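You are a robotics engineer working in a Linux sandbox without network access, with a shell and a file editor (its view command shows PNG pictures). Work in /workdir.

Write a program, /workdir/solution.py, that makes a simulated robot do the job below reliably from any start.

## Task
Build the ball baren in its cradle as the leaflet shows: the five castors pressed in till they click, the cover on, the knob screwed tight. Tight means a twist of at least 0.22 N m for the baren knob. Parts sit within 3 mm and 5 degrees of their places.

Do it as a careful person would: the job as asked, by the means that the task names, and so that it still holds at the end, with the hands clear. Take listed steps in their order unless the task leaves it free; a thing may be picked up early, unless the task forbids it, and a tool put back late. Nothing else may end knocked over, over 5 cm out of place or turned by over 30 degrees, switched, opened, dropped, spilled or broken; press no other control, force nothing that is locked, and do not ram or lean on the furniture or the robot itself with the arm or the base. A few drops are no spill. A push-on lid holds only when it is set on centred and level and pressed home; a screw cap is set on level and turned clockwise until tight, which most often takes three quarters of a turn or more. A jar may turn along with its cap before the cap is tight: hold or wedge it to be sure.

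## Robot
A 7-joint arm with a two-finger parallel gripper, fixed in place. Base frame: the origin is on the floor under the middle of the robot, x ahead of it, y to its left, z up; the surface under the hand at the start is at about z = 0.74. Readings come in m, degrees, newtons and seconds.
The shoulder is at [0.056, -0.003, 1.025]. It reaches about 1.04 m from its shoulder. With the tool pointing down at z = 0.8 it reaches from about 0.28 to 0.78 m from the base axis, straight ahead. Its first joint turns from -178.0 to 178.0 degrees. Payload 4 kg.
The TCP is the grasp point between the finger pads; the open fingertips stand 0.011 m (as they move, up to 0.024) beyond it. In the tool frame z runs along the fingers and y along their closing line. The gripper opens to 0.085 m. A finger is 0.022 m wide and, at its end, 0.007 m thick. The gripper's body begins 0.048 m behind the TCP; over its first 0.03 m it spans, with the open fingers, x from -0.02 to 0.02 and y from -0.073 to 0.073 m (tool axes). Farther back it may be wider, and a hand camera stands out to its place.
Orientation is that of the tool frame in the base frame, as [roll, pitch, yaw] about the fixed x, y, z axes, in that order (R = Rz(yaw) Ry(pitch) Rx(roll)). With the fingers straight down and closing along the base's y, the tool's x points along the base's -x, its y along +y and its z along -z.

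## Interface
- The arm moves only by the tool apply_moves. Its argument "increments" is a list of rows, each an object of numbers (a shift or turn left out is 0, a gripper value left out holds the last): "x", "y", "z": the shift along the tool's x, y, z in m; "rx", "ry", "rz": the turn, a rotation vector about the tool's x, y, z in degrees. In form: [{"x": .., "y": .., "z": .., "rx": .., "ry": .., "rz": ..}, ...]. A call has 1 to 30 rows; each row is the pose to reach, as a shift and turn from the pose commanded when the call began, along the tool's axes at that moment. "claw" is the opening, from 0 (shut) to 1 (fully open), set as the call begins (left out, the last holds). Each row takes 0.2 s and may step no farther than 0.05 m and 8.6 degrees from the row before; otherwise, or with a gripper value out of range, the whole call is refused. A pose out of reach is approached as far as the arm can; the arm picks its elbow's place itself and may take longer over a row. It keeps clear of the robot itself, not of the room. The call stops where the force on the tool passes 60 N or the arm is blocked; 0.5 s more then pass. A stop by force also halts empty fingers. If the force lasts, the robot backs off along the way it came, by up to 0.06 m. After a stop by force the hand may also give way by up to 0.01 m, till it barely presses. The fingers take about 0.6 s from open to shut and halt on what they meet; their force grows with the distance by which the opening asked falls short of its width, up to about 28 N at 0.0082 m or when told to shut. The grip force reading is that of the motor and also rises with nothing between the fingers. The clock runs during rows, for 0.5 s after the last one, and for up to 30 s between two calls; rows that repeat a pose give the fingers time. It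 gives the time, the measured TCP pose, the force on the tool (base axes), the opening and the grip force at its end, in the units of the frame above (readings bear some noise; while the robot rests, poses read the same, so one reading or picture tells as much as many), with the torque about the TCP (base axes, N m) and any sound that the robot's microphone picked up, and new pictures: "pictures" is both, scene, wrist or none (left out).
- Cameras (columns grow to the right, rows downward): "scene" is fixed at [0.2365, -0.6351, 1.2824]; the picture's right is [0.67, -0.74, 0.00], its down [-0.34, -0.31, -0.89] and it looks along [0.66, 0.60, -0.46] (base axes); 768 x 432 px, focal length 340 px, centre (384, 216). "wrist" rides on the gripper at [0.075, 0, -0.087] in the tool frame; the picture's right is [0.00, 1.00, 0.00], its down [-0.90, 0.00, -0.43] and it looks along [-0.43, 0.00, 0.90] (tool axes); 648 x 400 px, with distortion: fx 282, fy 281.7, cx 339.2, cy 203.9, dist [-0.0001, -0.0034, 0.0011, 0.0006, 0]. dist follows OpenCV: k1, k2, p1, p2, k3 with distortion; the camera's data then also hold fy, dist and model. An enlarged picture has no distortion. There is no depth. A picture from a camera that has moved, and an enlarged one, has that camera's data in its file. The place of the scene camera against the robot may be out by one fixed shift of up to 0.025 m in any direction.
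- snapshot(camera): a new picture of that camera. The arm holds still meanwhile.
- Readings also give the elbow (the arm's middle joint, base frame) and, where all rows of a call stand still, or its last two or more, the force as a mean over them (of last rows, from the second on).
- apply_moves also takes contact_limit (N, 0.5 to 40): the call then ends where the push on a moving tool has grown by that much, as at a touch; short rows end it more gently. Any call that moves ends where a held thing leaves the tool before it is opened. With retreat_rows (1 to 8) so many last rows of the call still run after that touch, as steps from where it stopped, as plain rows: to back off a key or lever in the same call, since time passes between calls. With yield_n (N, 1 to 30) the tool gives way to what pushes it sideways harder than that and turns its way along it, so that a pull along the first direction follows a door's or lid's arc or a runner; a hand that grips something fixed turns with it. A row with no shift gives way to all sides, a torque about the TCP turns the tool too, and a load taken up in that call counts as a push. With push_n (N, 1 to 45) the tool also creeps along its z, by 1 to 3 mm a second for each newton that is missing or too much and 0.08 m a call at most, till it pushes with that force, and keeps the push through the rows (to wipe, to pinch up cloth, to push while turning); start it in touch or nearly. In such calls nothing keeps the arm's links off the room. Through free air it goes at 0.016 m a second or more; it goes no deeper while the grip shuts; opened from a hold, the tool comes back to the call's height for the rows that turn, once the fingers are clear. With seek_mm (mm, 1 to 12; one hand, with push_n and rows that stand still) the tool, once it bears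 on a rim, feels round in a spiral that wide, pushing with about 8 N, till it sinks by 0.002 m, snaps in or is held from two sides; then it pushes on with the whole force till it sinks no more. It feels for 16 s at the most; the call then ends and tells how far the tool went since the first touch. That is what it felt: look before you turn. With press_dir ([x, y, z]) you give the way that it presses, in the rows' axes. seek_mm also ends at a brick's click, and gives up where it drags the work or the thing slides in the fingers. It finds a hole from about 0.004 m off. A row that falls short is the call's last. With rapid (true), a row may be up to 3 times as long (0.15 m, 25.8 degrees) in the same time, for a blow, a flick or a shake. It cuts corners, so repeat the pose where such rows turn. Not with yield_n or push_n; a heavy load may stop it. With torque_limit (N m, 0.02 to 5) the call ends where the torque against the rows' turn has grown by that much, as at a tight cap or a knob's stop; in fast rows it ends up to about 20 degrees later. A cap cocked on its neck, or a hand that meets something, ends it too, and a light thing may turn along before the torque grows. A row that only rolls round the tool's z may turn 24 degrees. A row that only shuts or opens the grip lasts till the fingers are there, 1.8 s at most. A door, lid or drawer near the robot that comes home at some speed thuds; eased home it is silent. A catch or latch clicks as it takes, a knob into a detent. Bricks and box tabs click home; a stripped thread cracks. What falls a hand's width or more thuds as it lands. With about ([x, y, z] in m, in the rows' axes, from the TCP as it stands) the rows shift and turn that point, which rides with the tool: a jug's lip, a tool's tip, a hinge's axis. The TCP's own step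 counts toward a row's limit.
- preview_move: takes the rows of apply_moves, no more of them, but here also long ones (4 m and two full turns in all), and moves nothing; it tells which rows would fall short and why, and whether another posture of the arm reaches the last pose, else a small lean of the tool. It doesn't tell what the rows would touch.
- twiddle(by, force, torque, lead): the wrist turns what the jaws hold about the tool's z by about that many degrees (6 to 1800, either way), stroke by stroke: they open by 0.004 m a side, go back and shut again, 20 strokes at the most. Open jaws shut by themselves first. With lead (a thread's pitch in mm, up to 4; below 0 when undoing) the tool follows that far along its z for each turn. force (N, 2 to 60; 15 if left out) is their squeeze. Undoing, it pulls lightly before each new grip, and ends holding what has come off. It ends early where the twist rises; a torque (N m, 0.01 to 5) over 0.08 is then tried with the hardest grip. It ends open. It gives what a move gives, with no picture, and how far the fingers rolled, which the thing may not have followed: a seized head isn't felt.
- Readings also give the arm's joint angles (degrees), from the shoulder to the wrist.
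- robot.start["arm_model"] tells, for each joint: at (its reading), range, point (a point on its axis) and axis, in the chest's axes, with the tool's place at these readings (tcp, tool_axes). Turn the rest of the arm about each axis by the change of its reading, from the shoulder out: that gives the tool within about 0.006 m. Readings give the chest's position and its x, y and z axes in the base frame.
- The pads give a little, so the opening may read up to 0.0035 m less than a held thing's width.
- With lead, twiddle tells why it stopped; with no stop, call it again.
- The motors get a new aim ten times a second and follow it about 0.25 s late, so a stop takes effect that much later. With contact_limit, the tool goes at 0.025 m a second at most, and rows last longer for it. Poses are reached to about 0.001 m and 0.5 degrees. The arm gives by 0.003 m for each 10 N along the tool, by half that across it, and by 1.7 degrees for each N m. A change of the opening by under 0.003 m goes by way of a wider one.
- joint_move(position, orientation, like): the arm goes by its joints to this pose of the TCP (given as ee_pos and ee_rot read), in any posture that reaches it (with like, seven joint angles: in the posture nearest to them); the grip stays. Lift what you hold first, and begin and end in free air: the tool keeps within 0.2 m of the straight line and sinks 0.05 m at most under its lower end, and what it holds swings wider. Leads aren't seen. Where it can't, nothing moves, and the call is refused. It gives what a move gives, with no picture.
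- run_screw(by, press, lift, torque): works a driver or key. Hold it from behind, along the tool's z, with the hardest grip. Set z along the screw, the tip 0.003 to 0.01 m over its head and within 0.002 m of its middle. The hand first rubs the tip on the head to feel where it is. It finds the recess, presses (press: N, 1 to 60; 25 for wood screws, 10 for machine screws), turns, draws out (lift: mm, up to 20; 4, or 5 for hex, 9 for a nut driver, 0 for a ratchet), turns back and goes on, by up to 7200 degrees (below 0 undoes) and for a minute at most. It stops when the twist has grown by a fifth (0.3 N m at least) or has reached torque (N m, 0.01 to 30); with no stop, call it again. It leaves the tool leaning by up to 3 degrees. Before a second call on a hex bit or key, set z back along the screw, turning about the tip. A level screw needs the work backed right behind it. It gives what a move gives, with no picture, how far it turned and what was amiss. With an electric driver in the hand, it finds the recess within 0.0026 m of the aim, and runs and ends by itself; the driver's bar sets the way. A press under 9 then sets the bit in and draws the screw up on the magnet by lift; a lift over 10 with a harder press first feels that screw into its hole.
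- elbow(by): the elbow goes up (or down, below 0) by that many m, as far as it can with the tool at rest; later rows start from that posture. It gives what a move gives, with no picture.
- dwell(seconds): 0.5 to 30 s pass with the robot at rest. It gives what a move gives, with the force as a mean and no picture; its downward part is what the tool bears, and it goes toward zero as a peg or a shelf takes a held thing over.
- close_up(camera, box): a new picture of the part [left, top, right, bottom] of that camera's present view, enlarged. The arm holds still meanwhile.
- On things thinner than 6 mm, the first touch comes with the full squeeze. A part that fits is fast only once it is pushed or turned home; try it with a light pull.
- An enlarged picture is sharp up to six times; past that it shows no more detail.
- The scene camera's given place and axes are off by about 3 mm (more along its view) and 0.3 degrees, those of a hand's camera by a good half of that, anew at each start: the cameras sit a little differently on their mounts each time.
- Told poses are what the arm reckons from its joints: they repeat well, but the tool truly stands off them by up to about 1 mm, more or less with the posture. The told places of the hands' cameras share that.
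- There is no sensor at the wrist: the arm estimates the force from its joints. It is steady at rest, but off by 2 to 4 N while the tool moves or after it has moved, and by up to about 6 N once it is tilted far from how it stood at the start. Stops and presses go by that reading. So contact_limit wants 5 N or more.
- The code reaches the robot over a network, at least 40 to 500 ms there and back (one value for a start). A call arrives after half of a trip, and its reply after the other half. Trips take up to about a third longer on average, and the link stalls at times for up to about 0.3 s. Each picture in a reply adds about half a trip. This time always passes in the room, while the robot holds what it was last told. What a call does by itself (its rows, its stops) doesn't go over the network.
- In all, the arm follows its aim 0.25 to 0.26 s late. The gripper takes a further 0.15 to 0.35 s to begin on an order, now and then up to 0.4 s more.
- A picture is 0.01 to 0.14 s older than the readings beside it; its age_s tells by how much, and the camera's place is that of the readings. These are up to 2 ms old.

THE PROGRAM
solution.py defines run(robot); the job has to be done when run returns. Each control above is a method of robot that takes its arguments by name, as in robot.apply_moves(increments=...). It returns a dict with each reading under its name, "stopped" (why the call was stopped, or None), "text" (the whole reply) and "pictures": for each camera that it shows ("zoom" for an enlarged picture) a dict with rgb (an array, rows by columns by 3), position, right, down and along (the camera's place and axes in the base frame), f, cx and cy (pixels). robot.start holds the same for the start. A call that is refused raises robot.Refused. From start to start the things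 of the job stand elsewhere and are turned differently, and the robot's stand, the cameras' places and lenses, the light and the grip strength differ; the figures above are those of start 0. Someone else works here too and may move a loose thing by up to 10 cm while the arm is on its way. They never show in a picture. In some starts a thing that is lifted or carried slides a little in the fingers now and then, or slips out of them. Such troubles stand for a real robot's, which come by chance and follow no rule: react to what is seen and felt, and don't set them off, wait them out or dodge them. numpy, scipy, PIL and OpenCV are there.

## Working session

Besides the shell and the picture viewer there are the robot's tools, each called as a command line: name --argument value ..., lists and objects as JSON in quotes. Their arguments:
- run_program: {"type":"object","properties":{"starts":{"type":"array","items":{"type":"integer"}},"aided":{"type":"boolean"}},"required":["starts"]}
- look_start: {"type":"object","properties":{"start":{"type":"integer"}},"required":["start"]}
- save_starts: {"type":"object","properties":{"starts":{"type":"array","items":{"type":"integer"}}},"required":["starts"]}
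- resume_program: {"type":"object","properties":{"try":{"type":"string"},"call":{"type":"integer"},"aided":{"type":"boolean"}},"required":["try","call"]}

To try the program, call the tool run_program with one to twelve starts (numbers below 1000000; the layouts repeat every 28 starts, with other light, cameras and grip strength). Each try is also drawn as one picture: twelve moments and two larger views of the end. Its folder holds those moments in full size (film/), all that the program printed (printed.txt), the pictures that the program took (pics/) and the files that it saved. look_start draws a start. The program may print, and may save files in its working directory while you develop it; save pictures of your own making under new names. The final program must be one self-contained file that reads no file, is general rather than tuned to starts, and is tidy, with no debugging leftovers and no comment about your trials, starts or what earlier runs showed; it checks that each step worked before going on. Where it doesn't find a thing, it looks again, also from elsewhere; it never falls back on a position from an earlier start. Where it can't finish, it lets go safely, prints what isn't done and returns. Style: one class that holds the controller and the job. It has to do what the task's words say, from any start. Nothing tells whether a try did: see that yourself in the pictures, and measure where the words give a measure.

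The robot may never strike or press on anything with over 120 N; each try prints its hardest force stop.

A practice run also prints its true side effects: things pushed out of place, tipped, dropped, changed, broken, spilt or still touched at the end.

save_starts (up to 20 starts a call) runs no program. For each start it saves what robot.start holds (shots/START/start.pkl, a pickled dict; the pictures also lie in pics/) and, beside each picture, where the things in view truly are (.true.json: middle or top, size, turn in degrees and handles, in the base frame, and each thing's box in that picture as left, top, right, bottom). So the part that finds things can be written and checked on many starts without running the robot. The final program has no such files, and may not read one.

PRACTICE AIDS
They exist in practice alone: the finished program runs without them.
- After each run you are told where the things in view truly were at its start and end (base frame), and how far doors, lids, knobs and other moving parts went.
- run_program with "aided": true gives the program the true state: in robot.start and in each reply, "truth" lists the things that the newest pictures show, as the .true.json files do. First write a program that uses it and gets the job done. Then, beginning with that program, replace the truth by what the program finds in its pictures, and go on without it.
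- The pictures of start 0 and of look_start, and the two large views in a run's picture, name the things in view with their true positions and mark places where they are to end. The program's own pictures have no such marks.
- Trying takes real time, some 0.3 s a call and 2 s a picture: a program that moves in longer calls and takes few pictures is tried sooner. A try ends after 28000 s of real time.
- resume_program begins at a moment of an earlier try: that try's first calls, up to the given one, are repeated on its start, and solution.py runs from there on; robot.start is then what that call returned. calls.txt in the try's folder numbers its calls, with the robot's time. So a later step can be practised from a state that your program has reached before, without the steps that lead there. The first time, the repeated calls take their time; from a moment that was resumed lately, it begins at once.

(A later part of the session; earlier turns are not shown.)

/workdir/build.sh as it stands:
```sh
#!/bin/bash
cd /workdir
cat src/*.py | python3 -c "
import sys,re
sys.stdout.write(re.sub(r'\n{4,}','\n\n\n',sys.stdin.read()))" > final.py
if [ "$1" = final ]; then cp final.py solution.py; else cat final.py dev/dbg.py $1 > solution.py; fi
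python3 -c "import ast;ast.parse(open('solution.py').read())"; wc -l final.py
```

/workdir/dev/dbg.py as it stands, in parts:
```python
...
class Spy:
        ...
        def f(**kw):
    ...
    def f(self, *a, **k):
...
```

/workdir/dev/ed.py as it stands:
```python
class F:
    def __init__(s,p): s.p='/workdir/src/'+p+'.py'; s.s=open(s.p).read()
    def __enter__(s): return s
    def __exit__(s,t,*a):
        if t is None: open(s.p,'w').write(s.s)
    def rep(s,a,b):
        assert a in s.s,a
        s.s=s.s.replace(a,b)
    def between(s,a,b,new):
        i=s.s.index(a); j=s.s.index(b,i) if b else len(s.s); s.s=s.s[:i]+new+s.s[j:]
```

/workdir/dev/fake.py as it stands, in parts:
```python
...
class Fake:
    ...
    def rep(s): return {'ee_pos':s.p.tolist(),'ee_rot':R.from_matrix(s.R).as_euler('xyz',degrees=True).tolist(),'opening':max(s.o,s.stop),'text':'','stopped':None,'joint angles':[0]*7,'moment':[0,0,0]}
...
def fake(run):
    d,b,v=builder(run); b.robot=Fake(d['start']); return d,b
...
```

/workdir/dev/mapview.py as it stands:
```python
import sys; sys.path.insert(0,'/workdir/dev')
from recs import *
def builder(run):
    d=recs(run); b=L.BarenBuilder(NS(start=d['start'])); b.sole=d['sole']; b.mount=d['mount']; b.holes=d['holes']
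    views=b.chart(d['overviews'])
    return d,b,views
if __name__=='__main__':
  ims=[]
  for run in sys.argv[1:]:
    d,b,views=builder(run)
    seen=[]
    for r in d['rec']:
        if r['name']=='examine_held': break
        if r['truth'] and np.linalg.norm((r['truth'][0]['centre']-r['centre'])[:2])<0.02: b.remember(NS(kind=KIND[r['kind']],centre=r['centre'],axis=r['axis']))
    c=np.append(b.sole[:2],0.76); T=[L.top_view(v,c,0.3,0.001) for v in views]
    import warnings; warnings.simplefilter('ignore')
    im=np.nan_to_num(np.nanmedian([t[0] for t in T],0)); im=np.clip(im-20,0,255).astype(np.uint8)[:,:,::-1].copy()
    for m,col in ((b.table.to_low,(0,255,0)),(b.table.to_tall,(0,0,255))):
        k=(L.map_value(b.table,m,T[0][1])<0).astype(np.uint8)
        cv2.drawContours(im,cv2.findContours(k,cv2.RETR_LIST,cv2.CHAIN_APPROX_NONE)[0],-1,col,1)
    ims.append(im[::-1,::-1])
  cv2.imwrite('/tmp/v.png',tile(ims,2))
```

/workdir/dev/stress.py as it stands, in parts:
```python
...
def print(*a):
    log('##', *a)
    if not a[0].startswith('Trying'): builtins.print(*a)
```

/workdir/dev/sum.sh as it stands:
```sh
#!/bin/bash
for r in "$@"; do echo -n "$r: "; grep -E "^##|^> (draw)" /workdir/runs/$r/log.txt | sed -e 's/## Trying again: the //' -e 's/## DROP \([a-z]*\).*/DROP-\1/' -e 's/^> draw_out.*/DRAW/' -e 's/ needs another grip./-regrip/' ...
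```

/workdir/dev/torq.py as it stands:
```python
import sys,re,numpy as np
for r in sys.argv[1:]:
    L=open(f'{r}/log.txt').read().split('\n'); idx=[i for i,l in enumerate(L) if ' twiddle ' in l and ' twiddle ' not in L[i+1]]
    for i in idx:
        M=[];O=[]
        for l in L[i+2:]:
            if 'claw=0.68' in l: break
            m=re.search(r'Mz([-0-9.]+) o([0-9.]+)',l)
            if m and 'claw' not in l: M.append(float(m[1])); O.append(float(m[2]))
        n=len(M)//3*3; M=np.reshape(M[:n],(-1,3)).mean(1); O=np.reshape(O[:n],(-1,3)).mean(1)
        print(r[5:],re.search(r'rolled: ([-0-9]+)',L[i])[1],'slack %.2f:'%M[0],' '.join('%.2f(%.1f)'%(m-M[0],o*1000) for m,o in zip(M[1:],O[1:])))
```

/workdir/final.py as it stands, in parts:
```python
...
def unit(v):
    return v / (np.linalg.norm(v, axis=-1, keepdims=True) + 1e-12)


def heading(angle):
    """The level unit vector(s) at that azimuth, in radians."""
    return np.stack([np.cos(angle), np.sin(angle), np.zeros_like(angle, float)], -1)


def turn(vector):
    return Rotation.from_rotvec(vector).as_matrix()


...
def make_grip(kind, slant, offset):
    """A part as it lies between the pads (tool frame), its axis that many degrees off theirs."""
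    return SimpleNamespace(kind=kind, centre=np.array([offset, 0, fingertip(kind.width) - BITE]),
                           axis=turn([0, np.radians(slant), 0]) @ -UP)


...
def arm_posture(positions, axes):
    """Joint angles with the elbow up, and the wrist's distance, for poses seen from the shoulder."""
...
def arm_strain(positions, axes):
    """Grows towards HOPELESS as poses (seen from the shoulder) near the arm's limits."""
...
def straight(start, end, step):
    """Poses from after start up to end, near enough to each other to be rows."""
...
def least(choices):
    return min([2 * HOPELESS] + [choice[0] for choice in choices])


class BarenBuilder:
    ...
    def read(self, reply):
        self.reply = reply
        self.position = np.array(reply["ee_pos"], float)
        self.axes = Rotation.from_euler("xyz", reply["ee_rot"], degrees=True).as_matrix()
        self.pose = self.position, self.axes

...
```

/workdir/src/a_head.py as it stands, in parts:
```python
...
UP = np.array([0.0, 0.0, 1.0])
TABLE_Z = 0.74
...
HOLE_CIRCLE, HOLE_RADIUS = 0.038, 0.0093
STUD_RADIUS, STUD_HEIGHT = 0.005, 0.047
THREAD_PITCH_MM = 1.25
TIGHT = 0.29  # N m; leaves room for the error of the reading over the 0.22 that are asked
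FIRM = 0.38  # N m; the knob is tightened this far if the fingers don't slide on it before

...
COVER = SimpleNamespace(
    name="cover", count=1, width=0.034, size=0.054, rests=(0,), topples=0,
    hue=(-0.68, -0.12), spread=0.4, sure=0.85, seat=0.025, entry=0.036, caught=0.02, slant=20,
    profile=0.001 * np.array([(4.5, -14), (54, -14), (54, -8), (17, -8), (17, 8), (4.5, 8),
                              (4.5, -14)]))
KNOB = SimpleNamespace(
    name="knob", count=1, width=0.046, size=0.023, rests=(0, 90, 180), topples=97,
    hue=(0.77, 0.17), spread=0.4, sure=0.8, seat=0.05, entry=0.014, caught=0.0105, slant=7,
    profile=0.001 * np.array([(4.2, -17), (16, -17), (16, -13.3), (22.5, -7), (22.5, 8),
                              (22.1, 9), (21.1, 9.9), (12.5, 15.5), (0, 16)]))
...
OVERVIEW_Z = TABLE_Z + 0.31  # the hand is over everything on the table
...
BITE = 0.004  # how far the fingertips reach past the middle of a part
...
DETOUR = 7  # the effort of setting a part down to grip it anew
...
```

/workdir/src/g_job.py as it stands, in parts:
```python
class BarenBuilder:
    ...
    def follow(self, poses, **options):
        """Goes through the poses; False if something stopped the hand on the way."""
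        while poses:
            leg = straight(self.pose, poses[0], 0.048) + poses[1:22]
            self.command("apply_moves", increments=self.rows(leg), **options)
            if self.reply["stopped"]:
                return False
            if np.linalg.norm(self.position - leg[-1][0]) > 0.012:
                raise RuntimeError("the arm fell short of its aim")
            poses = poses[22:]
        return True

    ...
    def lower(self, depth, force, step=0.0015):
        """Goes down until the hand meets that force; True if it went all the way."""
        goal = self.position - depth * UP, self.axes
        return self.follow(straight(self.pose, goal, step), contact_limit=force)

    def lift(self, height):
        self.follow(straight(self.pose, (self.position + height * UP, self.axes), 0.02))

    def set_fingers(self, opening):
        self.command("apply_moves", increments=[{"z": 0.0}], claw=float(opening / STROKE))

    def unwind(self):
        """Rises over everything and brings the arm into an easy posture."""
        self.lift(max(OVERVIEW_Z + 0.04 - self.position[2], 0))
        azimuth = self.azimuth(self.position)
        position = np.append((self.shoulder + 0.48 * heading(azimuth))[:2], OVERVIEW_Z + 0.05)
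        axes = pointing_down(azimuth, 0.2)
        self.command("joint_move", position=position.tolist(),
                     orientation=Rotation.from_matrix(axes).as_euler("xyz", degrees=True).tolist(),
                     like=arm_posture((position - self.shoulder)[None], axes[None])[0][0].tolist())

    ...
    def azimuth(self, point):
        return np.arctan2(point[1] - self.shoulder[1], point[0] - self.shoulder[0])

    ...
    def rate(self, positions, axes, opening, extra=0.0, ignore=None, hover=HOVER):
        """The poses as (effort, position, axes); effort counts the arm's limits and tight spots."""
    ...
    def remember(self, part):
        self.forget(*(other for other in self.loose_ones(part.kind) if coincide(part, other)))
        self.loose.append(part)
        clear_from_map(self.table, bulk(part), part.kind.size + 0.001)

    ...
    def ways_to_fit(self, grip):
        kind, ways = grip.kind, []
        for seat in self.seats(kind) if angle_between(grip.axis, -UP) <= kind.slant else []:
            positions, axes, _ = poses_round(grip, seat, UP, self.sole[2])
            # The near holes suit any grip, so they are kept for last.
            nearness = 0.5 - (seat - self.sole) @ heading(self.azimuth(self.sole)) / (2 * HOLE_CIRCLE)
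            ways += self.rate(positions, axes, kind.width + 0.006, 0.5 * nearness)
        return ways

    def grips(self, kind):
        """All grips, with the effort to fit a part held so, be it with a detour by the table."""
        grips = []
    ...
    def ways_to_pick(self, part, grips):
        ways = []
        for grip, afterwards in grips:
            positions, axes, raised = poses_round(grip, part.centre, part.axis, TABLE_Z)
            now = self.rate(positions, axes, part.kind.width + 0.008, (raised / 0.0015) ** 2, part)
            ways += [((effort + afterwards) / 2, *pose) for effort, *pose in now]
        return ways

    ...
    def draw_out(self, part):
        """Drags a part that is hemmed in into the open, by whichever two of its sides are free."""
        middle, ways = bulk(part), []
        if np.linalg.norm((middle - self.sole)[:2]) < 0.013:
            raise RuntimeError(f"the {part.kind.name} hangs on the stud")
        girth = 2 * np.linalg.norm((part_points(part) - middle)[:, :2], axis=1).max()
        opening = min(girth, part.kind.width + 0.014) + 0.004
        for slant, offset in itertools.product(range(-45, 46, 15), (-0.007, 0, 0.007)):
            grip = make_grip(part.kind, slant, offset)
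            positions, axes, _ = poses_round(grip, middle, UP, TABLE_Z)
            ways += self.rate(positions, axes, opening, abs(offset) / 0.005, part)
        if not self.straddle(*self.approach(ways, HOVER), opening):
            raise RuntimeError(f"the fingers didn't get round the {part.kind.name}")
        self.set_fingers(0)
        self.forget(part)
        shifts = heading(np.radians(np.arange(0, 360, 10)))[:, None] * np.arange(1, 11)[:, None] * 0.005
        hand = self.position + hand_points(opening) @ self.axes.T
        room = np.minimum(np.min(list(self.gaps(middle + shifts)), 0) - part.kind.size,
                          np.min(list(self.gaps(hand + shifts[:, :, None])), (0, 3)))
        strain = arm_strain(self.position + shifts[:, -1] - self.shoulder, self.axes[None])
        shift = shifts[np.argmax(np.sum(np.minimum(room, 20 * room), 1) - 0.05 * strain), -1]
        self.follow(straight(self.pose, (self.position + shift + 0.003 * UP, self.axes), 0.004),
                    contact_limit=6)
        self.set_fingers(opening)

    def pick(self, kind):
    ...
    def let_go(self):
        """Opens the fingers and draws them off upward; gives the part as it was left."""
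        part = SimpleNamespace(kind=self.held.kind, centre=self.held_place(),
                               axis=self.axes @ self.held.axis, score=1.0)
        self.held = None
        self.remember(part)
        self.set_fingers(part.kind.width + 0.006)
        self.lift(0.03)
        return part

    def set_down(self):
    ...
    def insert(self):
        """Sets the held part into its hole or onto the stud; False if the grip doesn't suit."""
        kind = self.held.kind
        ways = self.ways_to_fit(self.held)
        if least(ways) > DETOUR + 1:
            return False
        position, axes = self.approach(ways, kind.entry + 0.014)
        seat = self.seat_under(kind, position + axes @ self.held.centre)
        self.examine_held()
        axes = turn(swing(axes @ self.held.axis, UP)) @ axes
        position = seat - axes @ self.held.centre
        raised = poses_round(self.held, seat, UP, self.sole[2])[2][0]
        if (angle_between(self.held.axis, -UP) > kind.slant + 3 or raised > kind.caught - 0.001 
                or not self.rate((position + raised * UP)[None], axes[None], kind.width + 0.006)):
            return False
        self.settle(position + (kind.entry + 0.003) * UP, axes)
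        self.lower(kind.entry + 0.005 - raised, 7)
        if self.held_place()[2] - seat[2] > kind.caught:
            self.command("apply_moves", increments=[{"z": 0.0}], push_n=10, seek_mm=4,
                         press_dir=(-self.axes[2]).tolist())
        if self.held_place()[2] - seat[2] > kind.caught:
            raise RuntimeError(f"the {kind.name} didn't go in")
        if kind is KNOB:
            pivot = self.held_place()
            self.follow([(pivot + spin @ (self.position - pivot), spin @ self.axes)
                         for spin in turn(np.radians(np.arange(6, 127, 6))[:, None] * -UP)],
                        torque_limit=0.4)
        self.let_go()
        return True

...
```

View /workdir/runs/020_start56/film.png

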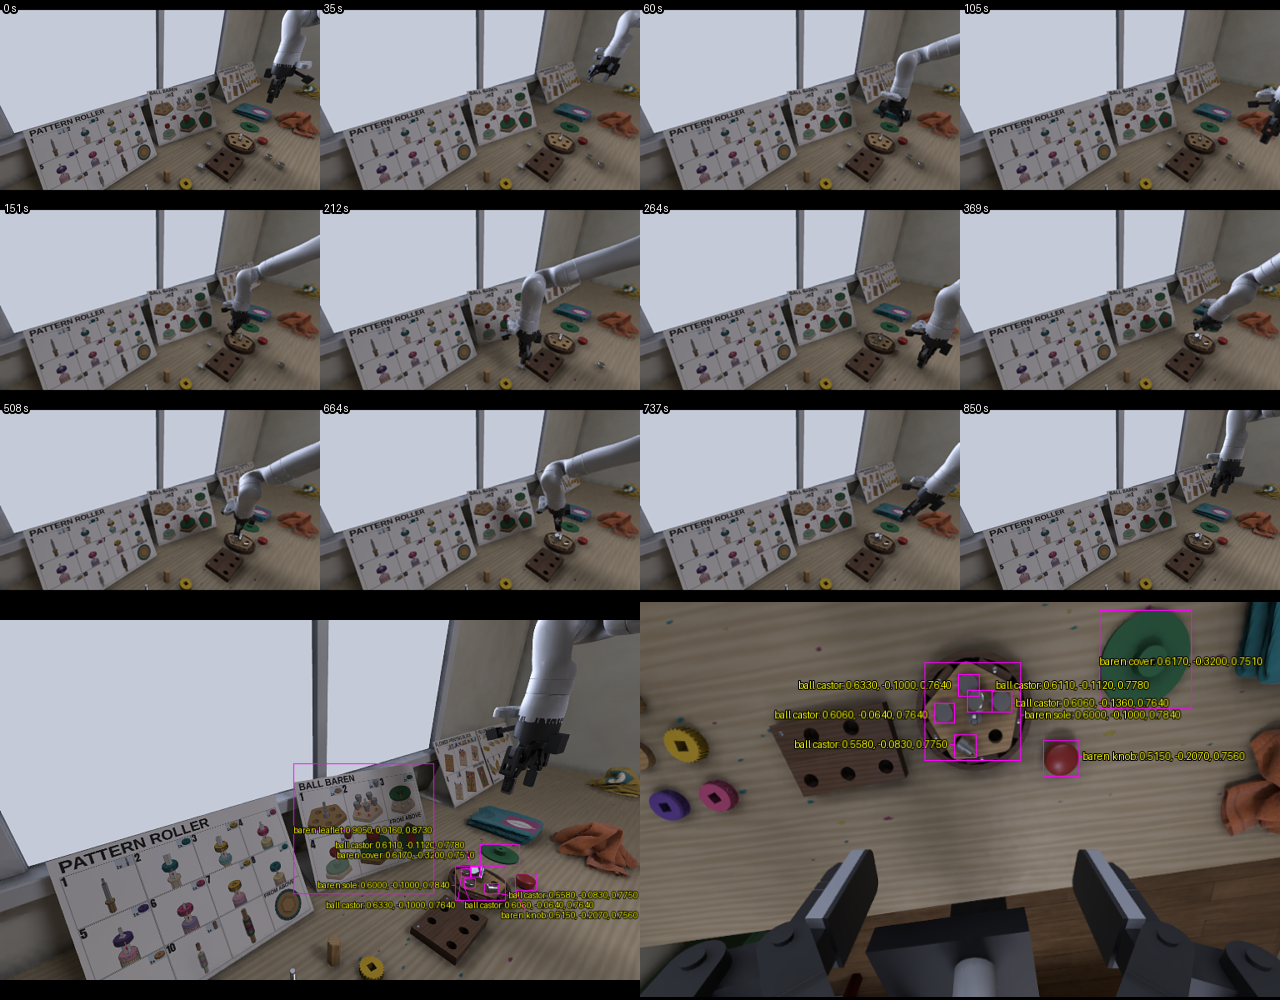

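```bash
cd /workdir && cat > /tmp/e.py <<'EOF'
import sys; sys.path.insert(0,'dev')
from ed import F
with F('a_head') as f:
    f.rep("THREAD_PITCH_MM = 1.25\n", "THREAD_PITCH_MM = 1.25\nFIRST_TURN = np.radians(np.arange(6, 127, 6))[:, None] * -UP  # starts the knob on its thread\n")
with F('g_job') as f:
    f.rep("""            if self.reply["stopped"]:
                return False
            if np.linalg.norm(self.position - leg[-1][0]) > 0.012:
                raise RuntimeError("the arm fell short of its aim")
""", """            if self.reply["stopped"] or np.linalg.norm(self.position - leg[-1][0]) > 0.012:
                return False
""")
    f.rep('"""Goes through the poses; False if something stopped the hand on the way."""', '"""Goes through the poses; False if the hand was stopped on the way, or fell short."""')
    f.rep("""        self.lift(max(OVERVIEW_Z + 0.04 - self.position[2], 0))
""", """        over = np.append(self.position[:2], max(self.position[2], OVERVIEW_Z + 0.04))
        eased = self.axes @ turn(np.radians(self.reply["joint angles"][6] / 3) * UP)
        self.follow(straight(self.pose, (over, eased), 0.02))
""")
    f.rep("""            # The near holes suit any grip, so they are kept for last.
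            nearness = 0.5 - (seat - self.sole) @ heading(self.azimuth(self.sole)) / (2 * HOLE_CIRCLE)
            ways += self.rate(positions, axes, kind.width + 0.006, 0.5 * nearness)
""", """            # The near holes suit any grip, so they are kept for last.
            extra = (1 - (seat - self.sole) @ heading(self.azimuth(self.sole)) / HOLE_CIRCLE) / 4
            if kind is KNOB:
                extra = np.max([arm_strain(positions - self.shoulder, spin @ axes)
                                for spin in turn(FIRST_TURN)], 0)
            ways += self.rate(positions, axes, kind.width + 0.006, extra)
""")
    f.rep("""                         for spin in turn(np.radians(np.arange(6, 127, 6))[:, None] * -UP)],
                        torque_limit=0.4)""", """                         for spin in turn(FIRST_TURN)], torque_limit=0.4)""")
    f.rep("""        self.set_fingers(part.kind.width + 0.006)
        self.lift(0.03)
        return part
""", """        self.set_fingers(part.kind.width + 0.006)
        self.lift(0.042)
""")
    f.rep('"""Opens the fingers and draws them off upward; gives the part as it was left."""', '"""Opens the fingers and draws them off upward."""')
    f.rep("""        self.follow(straight(self.pose, (self.position + shift + 0.003 * UP, self.axes), 0.004),
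                    contact_limit=6)
        self.set_fingers(opening)
""", """        # On the sole it has to be raised over the castors' heads.
        above = max(middle[2] - TABLE_Z - part.kind.size, 0)
        rise = 0.016 if above > 0.01 else 0.003
        self.lift(rise)
        self.follow(straight(self.pose, (self.position + shift, self.axes), 0.004), contact_limit=6)
        self.lower(above + rise, 5)
        self.set_fingers(opening)
""")
EOF
python3 /tmp/e.py; grep -n "let_go()" src/g_job.py; ./build.sh dev/stress.py; python3 dev/fake.py | tail -3
cat > /tmp/k.py <<'EOF'
import sys; sys.path.insert(0,'/workdir/dev')
from fake import *
for run in sys.argv[1:]:
    d,b=fake(run); b.fitted=[NS(kind=L.COVER,centre=b.sole+0.025*L.UP,axis=L.UP)]
    out=[]
    for sl in (-6,0,6):
        w=sorted(b.ways_to_fit(L.make_grip(L.KNOB,sl,0)),key=lambda w:w[0])
        out.append((len(w),round(w[0][0],2),int(L.arm_posture((w[0][1]-b.shoulder)[None],w[0][2][None])[0][0,6])))
    print(run,np.linalg.norm((b.sole-b.shoulder)[:2]).round(3),out)
EOF
python3 /tmp/k.py $(ls runs | grep ^020) 017_start{33,34,35,37,41,46,47,49,50,52,55} | sed 's/np.float64//g'
```

```text
508:        self.let_go()
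536:        self.let_go()
643:                self.let_go()
1240 final.py
knob 180 [ 0.384 -0.27   0.755] 180 0 0.5
cover 25 [ 0.384 -0.27   0.753] 0 25 0.3
[-0.05130127 -0.005       0.00682172] 0.13442587852478027
020_start56 0.544 [(20, (0.18), 68), (21, (0.16), 60), (21, (0.17), 54)]
020_start61 0.612 [(20, (0.17), 71), (20, (0.16), 65), (20, (0.18), 59)]
020_start62 0.605 [(20, (0.17), 66), (21, (0.16), 60), (21, (0.18), 55)]
020_start69 0.605 [(20, (0.17), 66), (21, (0.16), 60), (21, (0.18), 55)]
020_start70 0.556 [(20, (0.18), 73), (20, (0.16), 65), (20, (0.17), 59)]
020_start71 0.622 [(20, (0.17), 65), (21, (0.16), 59), (21, (0.18), 55)]
020_start72 0.654 [(20, (0.17), 66), (20, (0.16), 61), (20, (0.5), 76)]
020_start73 0.602 [(20, (0.17), 72), (20, (0.16), 65), (20, (0.18), 60)]
020_start74 0.605 [(20, (0.17), 66), (21, (0.16), 60), (21, (0.18), 55)]
020_start75 0.524 [(20, (0.18), 70), (20, (0.16), 62), (20, (0.17), 55)]
017_start33 0.612 [(20, (0.17), 71), (20, (0.16), 65), (20, (0.18), 60)]
017_start34 0.605 [(20, (0.17), 66), (21, (0.16), 60), (21, (0.18), 55)]
017_start35 0.509 [(20, (0.18), 65), (21, (0.16), 57), (21, (0.17), 50)]
017_start37 0.487 [(20, (0.18), 75), (20, (0.16), 65), (20, (0.17), 57)]
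017_start41 0.605 [(20, (0.17), 66), (21, (0.16), 60), (21, (0.18), 55)]
017_start46 0.605 [(20, (0.17), 66), (21, (0.16), 60), (21, (0.18), 55)]
017_start47 0.525 [(20, (0.18), 70), (20, (0.16), 62), (20, (0.17), 55)]
017_start49 0.555 [(20, (0.18), 73), (20, (0.16), 65), (20, (0.17), 59)]
017_start50 0.605 [(20, (0.17), 66), (21, (0.16), 60), (21, (0.18), 55)]
017_start52 0.535 [(20, (0.18), 67), (21, (0.16), 59), (21, (0.17), 53)]
017_start55 0.556 [(20, (0.18), 62), (20, (0.16), 65), (20, (0.17), 59)]
```

run_program --starts '[56,73,76,77,78,79,80,81,82,83]' --aided true

```text
start 56: the program ran to its end; ended at 1117 s after 527 calls; force stops 0; side effects: none; picture: runs/021_start56/film.png
truly, at the start (base frame, m): baren cover middle [0.617, -0.32, 0.751], turned 99.0 degrees; ball castor middle [0.689, 0.045, 0.754], turned -115.0 degrees; ball castor middle [0.637, 0.197, 0.754], turned 177.0 degrees; ball castor middle [0.408, -0.079, 0.754], turned 120.0 degrees; ball castor middle [0.709, -0.101, 0.754], turned -26.0 degrees; ball castor middle [0.457, -0.096, 0.754], turned -134.0 degrees; baren knob middle [0.515, -0.207, 0.756], turned 154.0 degrees; baren sole middle [0.6, -0.1, 0.784], turned -90.0 degrees
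truly, at the end (base frame, m): baren cover middle [0.594, -0.1, 0.788], turned 123.0 degrees; baren knob middle [0.595, -0.1, 0.816], turned 128.0 degrees; baren sole middle [0.6, -0.1, 0.784], turned -91.0 degrees
The baren is built and its knob is tight.

start 73: the program ran to its end; ended at 857 s after 407 calls; force stops 0; side effects: none; picture: runs/021_start73/film.png
truly, at the start (base frame, m): baren cover middle [0.574, 0.259, 0.751], turned -49.0 degrees; ball castor middle [0.573, 0.493, 0.754], turned 77.0 degrees; ball castor middle [0.289, 0.299, 0.754], turned 143.0 degrees; ball castor middle [0.351, 0.69, 0.754], turned 169.0 degrees; ball castor middle [0.406, 0.462, 0.751], turned -68.0 degrees; ball castor middle [0.239, 0.515, 0.754], turned -20.0 degrees; baren knob middle [0.402, 0.314, 0.756], turned -30.0 degrees; orange t-shirt middle [0.694, -0.022, 0.772], its own corners (two of the hem, then the upper outer ends) [[0.732, -0.015, 0.741], [0.718, -0.001, 0.743], [0.619, 0.031, 0.741], [0.783, -0.02, 0.746]], the middle of its top edge [0.639, -0.125, 0.744], 21% lying open
truly, at the end (base frame, m): baren cover middle [0.492, 0.421, 0.788], turned -40.0 degrees; baren knob middle [0.491, 0.421, 0.816], turned 77.0 degrees; baren sole middle [0.495, 0.424, 0.784], turned -46.0 degrees
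The baren is built and its knob is tight.

start 76: the program ran to its end; ended at 936 s after 476 calls; force stops 0; side effects: none; picture: runs/021_start76/film.png
truly, at the start (base frame, m): baren cover middle [0.383, 0.259, 0.751], turned 65.0 degrees; ball castor middle [0.467, 0.594, 0.754], turned 147.0 degrees; ball castor middle [0.225, 0.563, 0.752], turned 87.0 degrees; ball castor middle [0.401, 0.678, 0.754], turned -86.0 degrees; ball castor middle [0.262, 0.404, 0.754], turned -146.0 degrees; ball castor middle [0.552, 0.53, 0.754], turned 3.0 degrees; baren knob middle [0.655, 0.243, 0.756], turned -61.0 degrees; diamond pattern ring middle [0.173, 0.675, 0.748], turned -31.0 degrees; baren sole middle [0.495, 0.424, 0.784], turned -45.0 degrees; ribbed ring middle [0.23, 0.732, 0.748], turned -57.0 degrees; striped ring middle [0.113, 0.735, 0.748], turned -51.0 degrees
truly, at the end (base frame, m): baren cover middle [0.492, 0.421, 0.788], turned 153.0 degrees; baren knob middle [0.491, 0.421, 0.816], turned -106.0 degrees; baren sole middle [0.495, 0.424, 0.784], turned -46.0 degrees
The baren is built and its knob is tight.

start 77: the program ran to its end; ended at 1131 s after 603 calls; force stops 0; side effects: none; picture: runs/021_start77/film.png
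truly, at the start (base frame, m): baren cover middle [0.448, -0.257, 0.751], turned -178.0 degrees; ball castor middle [0.696, 0.042, 0.754], turned 27.0 degrees; ball castor middle [0.472, -0.144, 0.754], turned -115.0 degrees; ball castor middle [0.436, 0.044, 0.754], turned -165.0 degrees; ball castor middle [0.456, 0.197, 0.754], turned 128.0 degrees; ball castor middle [0.336, 0.025, 0.754], turned -35.0 degrees; baren knob middle [0.352, -0.372, 0.756], turned 19.0 degrees; orange t-shirt middle [0.425, -0.606, 0.772], its own corners (two of the hem, then the upper outer ends) [[0.457, -0.627, 0.741], [0.457, -0.608, 0.743], [0.409, -0.515, 0.741], [0.489, -0.667, 0.746]], the middle of its top edge [0.314, -0.64, 0.744], 21% lying open
truly, at the end (base frame, m): baren cover middle [0.595, -0.15, 0.788], turned 179.0 degrees; baren knob middle [0.595, -0.15, 0.816], turned 66.0 degrees; baren sole middle [0.6, -0.15, 0.784], turned -91.0 degrees; baren leaflet middle [0.868, -0.127, 0.873], turned -79.0 degrees
The baren is built and its knob is tight.

start 78: the program ran to its end; ended at 750 s after 344 calls; force stops 0; side effects: none; picture: runs/021_start78/film.png
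truly, at the start (base frame, m): baren cover middle [0.535, 0.18, 0.751], turned 37.0 degrees; ball castor middle [0.364, 0.277, 0.754], turned 142.0 degrees; ball castor middle [0.186, 0.543, 0.754], turned 122.0 degrees; ball castor middle [0.555, 0.535, 0.754], turned -165.0 degrees; ball castor middle [0.389, 0.388, 0.754], turned -130.0 degrees; ball castor middle [0.307, 0.328, 0.754], turned -147.0 degrees; baren knob middle [0.5, 0.052, 0.756], turned -113.0 degrees; diamond pattern ring middle [0.209, 0.64, 0.748], turned -31.0 degrees; baren sole middle [0.53, 0.389, 0.784], turned -45.0 degrees; ribbed ring middle [0.265, 0.697, 0.748], turned -57.0 degrees; striped ring middle [0.148, 0.7, 0.748], turned -51.0 degrees
truly, at the end (base frame, m): baren cover middle [0.527, 0.385, 0.788], turned 8.0 degrees; baren knob middle [0.527, 0.385, 0.816], turned -175.0 degrees; baren sole middle [0.53, 0.389, 0.784], turned -46.0 degrees; baren leaflet middle [0.737, 0.609, 0.873], turned -34.0 degrees
The baren is built and its knob is tight.

start 79: the program ran to its end; ended at 1142 s after 485 calls; force stops 0; side effects: none; picture: runs/021_start79/film.png
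truly, at the start (base frame, m): baren cover middle [0.665, -0.202, 0.751], turned -168.0 degrees; ball castor middle [0.413, 0.098, 0.754], turned -171.0 degrees; ball castor middle [0.43, 0.268, 0.754], turned -93.0 degrees; ball castor middle [0.456, -0.021, 0.754], turned -144.0 degrees; ball castor middle [0.657, 0.093, 0.752], turned 80.0 degrees; ball castor middle [0.729, 0.118, 0.754], turned 101.0 degrees; baren knob middle [0.526, -0.257, 0.756], turned -81.0 degrees; orange t-shirt middle [0.425, -0.506, 0.772], its own corners (two of the hem, then the upper outer ends) [[0.457, -0.527, 0.741], [0.457, -0.508, 0.743], [0.409, -0.415, 0.741], [0.489, -0.567, 0.746]], the middle of its top edge [0.314, -0.54, 0.744], 21% lying open; folded teal t-shirt middle [0.675, -0.474, 0.771], turned -89.0 degrees; baren sole middle [0.6, -0.05, 0.784], turned -90.0 degrees; folded teal t-shirt middle [0.685, -0.47, 0.75], turned -91.0 degrees
truly, at the end (base frame, m): baren cover middle [0.595, -0.05, 0.788], turned -18.0 degrees; baren knob middle [0.595, -0.05, 0.816], turned 11.0 degrees; baren sole middle [0.6, -0.05, 0.784], turned -91.0 degrees; baren leaflet middle [0.873, -0.024, 0.873], turned -93.0 degrees
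The baren is built and its knob is tight.

start 80: the program ran to its end; ended at 846 s after 366 calls; force stops 0; side effects: none; picture: runs/021_start80/film.png
truly, at the start (base frame, m): baren cover middle [0.639, -0.164, 0.751], turned 178.0 degrees; ball castor middle [0.452, 0.14, 0.754], turned -77.0 degrees; ball castor middle [0.684, 0.123, 0.754], turned 140.0 degrees; ball castor middle [0.505, 0.288, 0.754], turned -99.0 degrees; ball castor middle [0.728, 0.053, 0.754], turned -48.0 degrees; ball castor middle [0.35, 0.116, 0.754], turned -115.0 degrees; baren knob middle [0.508, -0.173, 0.756], turned 96.0 degrees; orange t-shirt middle [0.425, -0.456, 0.772], its own corners (two of the hem, then the upper outer ends) [[0.457, -0.477, 0.741], [0.457, -0.458, 0.743], [0.409, -0.365, 0.741], [0.489, -0.517, 0.746]], the middle of its top edge [0.314, -0.49, 0.744], 21% lying open; folded teal t-shirt middle [0.675, -0.424, 0.771], turned -89.0 degrees
truly, at the end (base frame, m): baren cover middle [0.595, 0.0, 0.788], turned -138.0 degrees; baren knob middle [0.595, 0.0, 0.816], turned 98.0 degrees; baren sole middle [0.6, 0.0, 0.784], turned -91.0 degrees; baren leaflet middle [0.916, 0.019, 0.873], turned -103.0 degrees
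The baren is built and its knob is tight.

start 81: the program ran to its end; ended at 1167 s after 584 calls; force stops 0; side effects: none; picture: runs/021_start81/film.png
truly, at the start (base frame, m): baren cover middle [0.395, 0.251, 0.751], turned 39.0 degrees; ball castor middle [0.308, 0.653, 0.752], turned -136.0 degrees; ball castor middle [0.307, 0.339, 0.754], turned 95.0 degrees; ball castor middle [0.511, 0.584, 0.754], turned -89.0 degrees; ball castor middle [0.288, 0.417, 0.754], turned -72.0 degrees; ball castor middle [0.352, 0.428, 0.754], turned 105.0 degrees; baren knob middle [0.546, 0.283, 0.756], turned 128.0 degrees; diamond pattern ring middle [0.173, 0.675, 0.748], turned -31.0 degrees; striped ring middle [0.113, 0.735, 0.748], turned -51.0 degrees; ribbed ring middle [0.23, 0.732, 0.748], turned -57.0 degrees; end disc middle [0.17, 0.792, 0.745], turned -45.0 degrees
truly, at the end (base frame, m): baren cover middle [0.491, 0.421, 0.788], turned -29.0 degrees; baren knob middle [0.491, 0.421, 0.816], turned 47.0 degrees; baren sole middle [0.495, 0.424, 0.784], turned -46.0 degrees; baren leaflet middle [0.611, 0.679, 0.873], turned -45.0 degrees
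The baren is built and its knob is tight.

start 82: the program ran to its end; ended at 1101 s after 721 calls; force stops 0; side effects: none; picture: runs/021_start82/film.png
truly, at the start (base frame, m): baren cover middle [0.68, 0.155, 0.751], turned -167.0 degrees; ball castor middle [0.504, 0.55, 0.754], turned 13.0 degrees; ball castor middle [0.298, 0.325, 0.754], turned -21.0 degrees; ball castor middle [0.483, 0.187, 0.754], turned -53.0 degrees; ball castor middle [0.531, 0.499, 0.754], turned 143.0 degrees; ball castor middle [0.543, 0.387, 0.754], turned 152.0 degrees; baren knob middle [0.648, -0.053, 0.756], turned -163.0 degrees; baren sole middle [0.601, 0.318, 0.784], turned -45.0 degrees; orange t-shirt middle [0.8, -0.128, 0.772], its own corners (two of the hem, then the upper outer ends) [[0.838, -0.121, 0.741], [0.824, -0.107, 0.743], [0.725, -0.075, 0.741], [0.889, -0.126, 0.746]], the middle of its top edge [0.745, -0.231, 0.744], 21% lying open
truly, at the end (base frame, m): baren cover middle [0.672, 0.36, 0.771], turned -147.0 degrees; ball castor middle [0.632, 0.298, 0.764], turned 83.0 degrees; ball castor middle [0.56, 0.309, 0.764], turned 156.0 degrees; ball castor middle [0.625, 0.342, 0.764], turned -2.0 degrees; ball castor middle [0.592, 0.277, 0.764], turned 111.0 degrees; ball castor middle [0.58, 0.349, 0.764], turned 13.0 degrees; baren knob middle [0.648, -0.053, 0.756], turned -163.0 degrees; baren sole middle [0.601, 0.318, 0.784], turned -45.0 degrees; baren leaflet middle [0.806, 0.563, 0.873], turned -51.0 degrees
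Not done, still to be fitted: 1 cover(s), 1 knob(s).

start 83: the program ran to its end; ended at 1395 s after 626 calls; force stops 0; side effects: none; picture: runs/021_start83/film.png
truly, at the start (base frame, m): baren cover middle [0.454, -0.197, 0.751], turned 69.0 degrees; ball castor middle [0.669, 0.061, 0.754], turned -61.0 degrees; ball castor middle [0.482, 0.049, 0.754], turned 142.0 degrees; ball castor middle [0.597, 0.195, 0.754], turned 5.0 degrees; ball castor middle [0.48, -0.014, 0.754], turned 79.0 degrees; ball castor middle [0.678, -0.038, 0.754], turned 155.0 degrees; baren knob middle [0.615, -0.396, 0.756], turned -73.0 degrees; baren sole middle [0.6, -0.15, 0.784], turned -90.0 degrees; diamond pattern ring middle [0.55, 0.255, 0.748], turned -76.0 degrees; ribbed ring middle [0.63, 0.255, 0.748], turned -102.0 degrees; baren leaflet middle [0.842, -0.141, 0.873], turned -100.0 degrees; roller handle middle [0.695, 0.295, 0.77], turned 90.0 degrees; striped ring middle [0.55, 0.34, 0.748], turned -96.0 degrees; end disc middle [0.63, 0.34, 0.745], turned -90.0 degrees
truly, at the end (base frame, m): baren cover middle [0.595, -0.15, 0.788], turned 65.0 degrees; baren knob middle [0.595, -0.15, 0.816], turned 91.0 degrees; baren sole middle [0.6, -0.15, 0.784], turned -91.0 degrees; baren leaflet middle [0.842, -0.141, 0.873], turned -100.0 degrees
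The baren is built and its knob is tight.
```

```bash
cd /workdir; W=420 dev/sum.sh $(ls runs | grep ^021) | grep .; awk '/DROP cover/{p=1} p' runs/021_start82/log.txt | grep -E "^##|truth|->" | head -12 | cut -c1-150; python3 dev/torq.py runs/021* | sed 's/([0-9.]*)//g'
```

```text
021_start56: castor-missed;2 DROP-castor;castor-regrip;castor-otherwise;2 castor-regrip;castor-otherwise;castor-regrip;DROP-cover;DROP-knob;2 knob-regrip;OK;
021_start73: DROP-castor;castor-regrip;DRAW;castor had to be drawn into the open.;DROP-knob;knob-otherwise;OK;
021_start76: 2 DROP-castor;DRAW;castor had to be drawn into the open.;castor-regrip;DROP-cover;DROP-knob;2 knob-regrip;OK;
021_start77: castor-SLIP;DROP-castor;fingers met something on their way to the castor.;DRAW;castor had to be drawn into the open.;castor-regrip;DROP-castor;DRAW;castor had to be drawn into the open.;castor-regrip;castor-otherwise;castor-SLIP;castor-regrip;DROP-cover;DROP-knob;knob-otherwise;OK;
021_start78: DROP-cover;DROP-knob;knob-regrip;OK;
021_start79: DROP-castor;castor-regrip;DROP-castor;DRAW;castor had to be drawn into the open.;cover-gone;DROP-cover;DROP-knob;knob-regrip;2 knob-otherwise;knob-regrip;OK;
021_start80: DROP-cover;cover-SLIP;DROP-knob;OK;
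021_start81: DROP-castor;castor-missed;DROP-castor;2 castor-regrip;castor-otherwise;castor-regrip;castor-otherwise;DROP-cover;DROP-knob;knob-regrip;OK;
021_start82: castor-SLIP;2 DROP-castor;castor-SLIP;2 castor-regrip;castor-SLIP;castor-regrip;castor-otherwise;castor-regrip;DROP-cover;DRAW;fingers didn't get round the cover.;DRAW;fingers didn't get round the cover.;DRAW;fingers didn't get round the cover.;DRAW;fingers didn't get round the cover.;DRAW;fingers didn't get round the cover.;DRAW;fingers didn't get round the cover.;DRAW;fingers didn't get round the cover.;DRAW;finger
021_start83: DROP-castor;castor-missed;DROP-castor;castor-regrip;2 castor-SLIP;castor-regrip;castor-otherwise;2 castor-regrip;castor-otherwise;castor-regrip;DROP-cover;knob-SLIP;knob-regrip;DROP-knob;2 knob-regrip;OK;
## DROP cover [0.0499 0.0374 0.0951]
## Trying again: drop.
   truth [0.679, 0.369, 0.77] 22 tool [0.0296 0.0013 0.2377]
   -> cover c[0.6786 0.3693 0.7718] bulk[0.6776 0.3690 0.7690] a[0.35 0.11 0.93] s0.98
   truth [0.679, 0.369, 0.77] 22 tool [0.0297 0.0017 0.2355]
   -> cover c[0.6786 0.3696 0.7717] bulk[0.6776 0.3692 0.7689] a[0.35 0.11 0.93] s0.97
## Trying again: the fingers didn't get round the cover.
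   truth [0.678, 0.369, 0.77] 22 tool [0.0265 0.0012 0.2516]
   -> cover c[0.6784 0.3689 0.7719] bulk[0.6773 0.3686 0.7691] a[0.35 0.11 0.93] s0.97
## Trying again: the fingers didn't get round the cover.
   truth [0.678, 0.368, 0.77] 22 tool [0.0298 0.0016 0.2367]
   -> cover c[0.6776 0.3683 0.7725] bulk[0.6765 0.3680 0.7698] a[0.36 0.11 0.93] s0.98
021_start56 614 slack -0.00: -0.00 0.06 0.10 0.03 -0.05 0.18 0.26 0.38
021_start73 583 slack 0.09: -0.07 0.10 0.11 0.02 0.05 0.29 0.39
021_start76 605 slack 0.00: 0.05 0.27 0.18 0.25 0.08 0.26 0.55
021_start77 605 slack -0.22: -0.00 0.09 0.07 0.02 0.06 0.19 0.38
021_start78 607 slack 0.02: 0.17 0.56
021_start79 615 slack 0.19: 0.06 0.19 0.12 0.11 0.04 0.10 0.33 0.43
021_start80 603 slack -0.07: 0.15 0.32 0.57
021_start81 582 slack 0.00: 0.00 0.20 0.20 0.06 0.01 0.48
021_start83 615 slack 0.16: 0.02 0.16 0.15 0.08 -0.03 0.14 0.40
```

```bash
cd /workdir && cat > /tmp/e.py <<'EOF'
import sys; sys.path.insert(0,'dev')
from ed import F
with F('g_job') as f:
    f.between("        grips = []\n        for slant, offset", "    def ways_to_pick", """        grips = []
        for slant, offset in itertools.product(np.arange(-180, 180, 7.5), (-0.006, 0, 0.006)):
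            grip = make_grip(kind, slant, offset)
            lowest = min(grip.axis @ (x - offset, 0, BITE) for x in (-0.011, 0.011))
            if kind is COVER and (lowest < -0.0078 or abs(slant) > 45):
                continue  # the fingers would meet its disc
            # A part that is held askew takes more than one detour to come upright.
            detour = (DETOUR + np.clip((abs(slant) - 45) / 5, 0, 3)
                      + max(abs(slant) - kind.topples - 40, 0) / 4)
            grips.append((grip, min(least(self.ways_to_fit(grip)), detour) + abs(offset) / 0.005))
        return grips

""")
EOF
python3 /tmp/e.py; ./build.sh dev/stress.py
cat > /tmp/k.py <<'EOF'
import sys; sys.path.insert(0,'/workdir/dev')
from fake import *
d,b=fake('021_start82'); b.fitted=[NS(kind=L.CASTOR,centre=h+0.0055*L.UP,axis=L.UP) for h in b.holes]
p=NS(kind=L.COVER,centre=np.array([0.6786,0.3693,0.7718]),axis=L.unit(np.array([0.35,0.11,0.93]))); b.remember(p)
g=b.grips(L.COVER); print([(round(float(np.degrees(np.arcsin(-x.axis[0])))),float(x.centre[0]),round(float(e),1)) for x,e in g])
w=b.ways_to_pick(p,g); print(len(w),L.least(w))
EOF
python3 /tmp/k.py; grep -n "" runs/021_start82/calls.txt | sed -n 1,3p; grep -A3 "DROP cover" runs/021_start82/log.txt | cut -c1-80
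```

```text
1242 final.py
[(-45, -0.006, 9.4), (-38, -0.006, 8.2), (-30, -0.006, 8.2), (-22, -0.006, 8.2), (-15, -0.006, 1.6), (-15, 0.0, 0.4), (-7, -0.006, 1.5), (-7, 0.0, 0.3), (-7, 0.006, 1.5), (0, -0.006, 1.5), (0, 0.0, 0.3), (0, 0.006, 1.5), (7, -0.006, 1.5), (7, 0.0, 0.3), (7, 0.006, 1.5), (15, 0.0, 0.5), (15, 0.006, 1.6), (22, 0.006, 8.2), (30, 0.006, 8.2), (38, 0.006, 8.2), (45, 0.006, 9.4)]
50 4.1526628161966155
1:1 1.8 s elbow
2:2 2.0 s preview_move
3:3 2.1 s preview_move
## DROP cover [0.0499 0.0374 0.0951]
  400 apply_m incre=1 claw=1.0 e[-2.6 4.2 77.2][-0.1 0.2 0.4] t697.1 p[0.6466 0.
## Trying again: drop.
> search cover call 400
```

```bash
cd /workdir && ./build.sh final && awk 'length>100{print FILENAME":"FNR": "$0}' src/*.py; grep -n " $" src/*.py; python3 - <<'EOF'
import ast,re
s=open('/workdir/final.py').read(); t=ast.parse(s)
names=[n.name for n in ast.walk(t) if isinstance(n,ast.FunctionDef)]+[x.id for n in t.body if isinstance(n,ast.Assign) for x in ast.walk(n.targets[0]) if isinstance(x,ast.Name)]
print('unused',[n for n in names if len(re.findall(r'\b'+n+r'\b',s))<2])
for f in ast.walk(t):
    if isinstance(f,ast.FunctionDef):
        st={n.id for n in ast.walk(f) if isinstance(n,ast.Name) and isinstance(n.ctx,ast.Store)}|{a.arg for a in f.args.args}
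        ld={n.id for n in ast.walk(f) if isinstance(n,ast.Name) and isinstance(n.ctx,ast.Load)}
        if st-ld-{'_','self'}: print(f.name,st-ld-{'_','self'})
L=s.split('\n')
for i,l in enumerate(L):
    if re.match(r'(def|class) ',l) and not (L[i-1]=='' and L[i-2]==''): print('blank',i,l)
print([m for m in set(re.findall(r'self\.(\w+)',s)) if len(re.findall(r'\b'+m+r'\b',s))<2])
EOF
```

```text
1242 final.py
src/b_geom.py:71:     return part.kind is other.kind and np.linalg.norm((bulk(part) - bulk(other))[:2]) < part.kind.size
src/b_geom.py:150:     """Draws a part's outline onto the nearest edges; score is the share of it that they bear out."""
src/d_parts.py:82:         u, v = np.clip(np.round(project(patch, points)).astype(int) - reach, 0, 2 * (half - reach)).T
src/e_map.py:61:                             ndimage.distance_transform_edt(~mask) - 0.5) for mask in (low > 0, tall))
src/f_hand.py:66:     """Joint angles with the elbow up, and the wrist's distance, for poses seen from the shoulder."""
src/g_job.py:197:         self.approach(self.rate(positions, axes, STROKE, ((leans - lean) / 20) ** 2 + upright, hover=0))
src/g_job.py:204:             point = np.append((self.shoulder + radius * heading(azimuth))[:2], TABLE_Z + SOLE_HEIGHT)
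src/g_job.py:210:                 contrast, self.sole, phase = spot_sole(make_view(picture, self.mount), centre, 0.09, 0.001)
src/g_job.py:249:         ring = self.sole - SOLE_HEIGHT * UP + (CRADLE_RADIUS + 0.03) * heading(np.arange(0, 6.28, 0.02))
src/g_job.py:436:         shifts = heading(np.radians(np.arange(0, 360, 10)))[:, None] * np.arange(1, 11)[:, None] * 0.005
src/g_job.py:462:         if np.linalg.norm(seen.centre - part.centre) > 0.004 or angle_between(seen.axis, part.axis) > 8:
src/g_job.py:475:         self.held = SimpleNamespace(kind=kind, centre=centre * [1, 0, 1], axis=unit(axis * [1, 0, 1]))
src/g_job.py:607:             if np.linalg.norm((part.centre - seat)[:2]) < 0.007 and angle_between(part.axis, UP) < 12:
src/g_job.py:524:        if (angle_between(self.held.axis, -UP) > kind.slant + 3 or raised > kind.caught - 0.001 
unused ['run', '__init__']
[]
```

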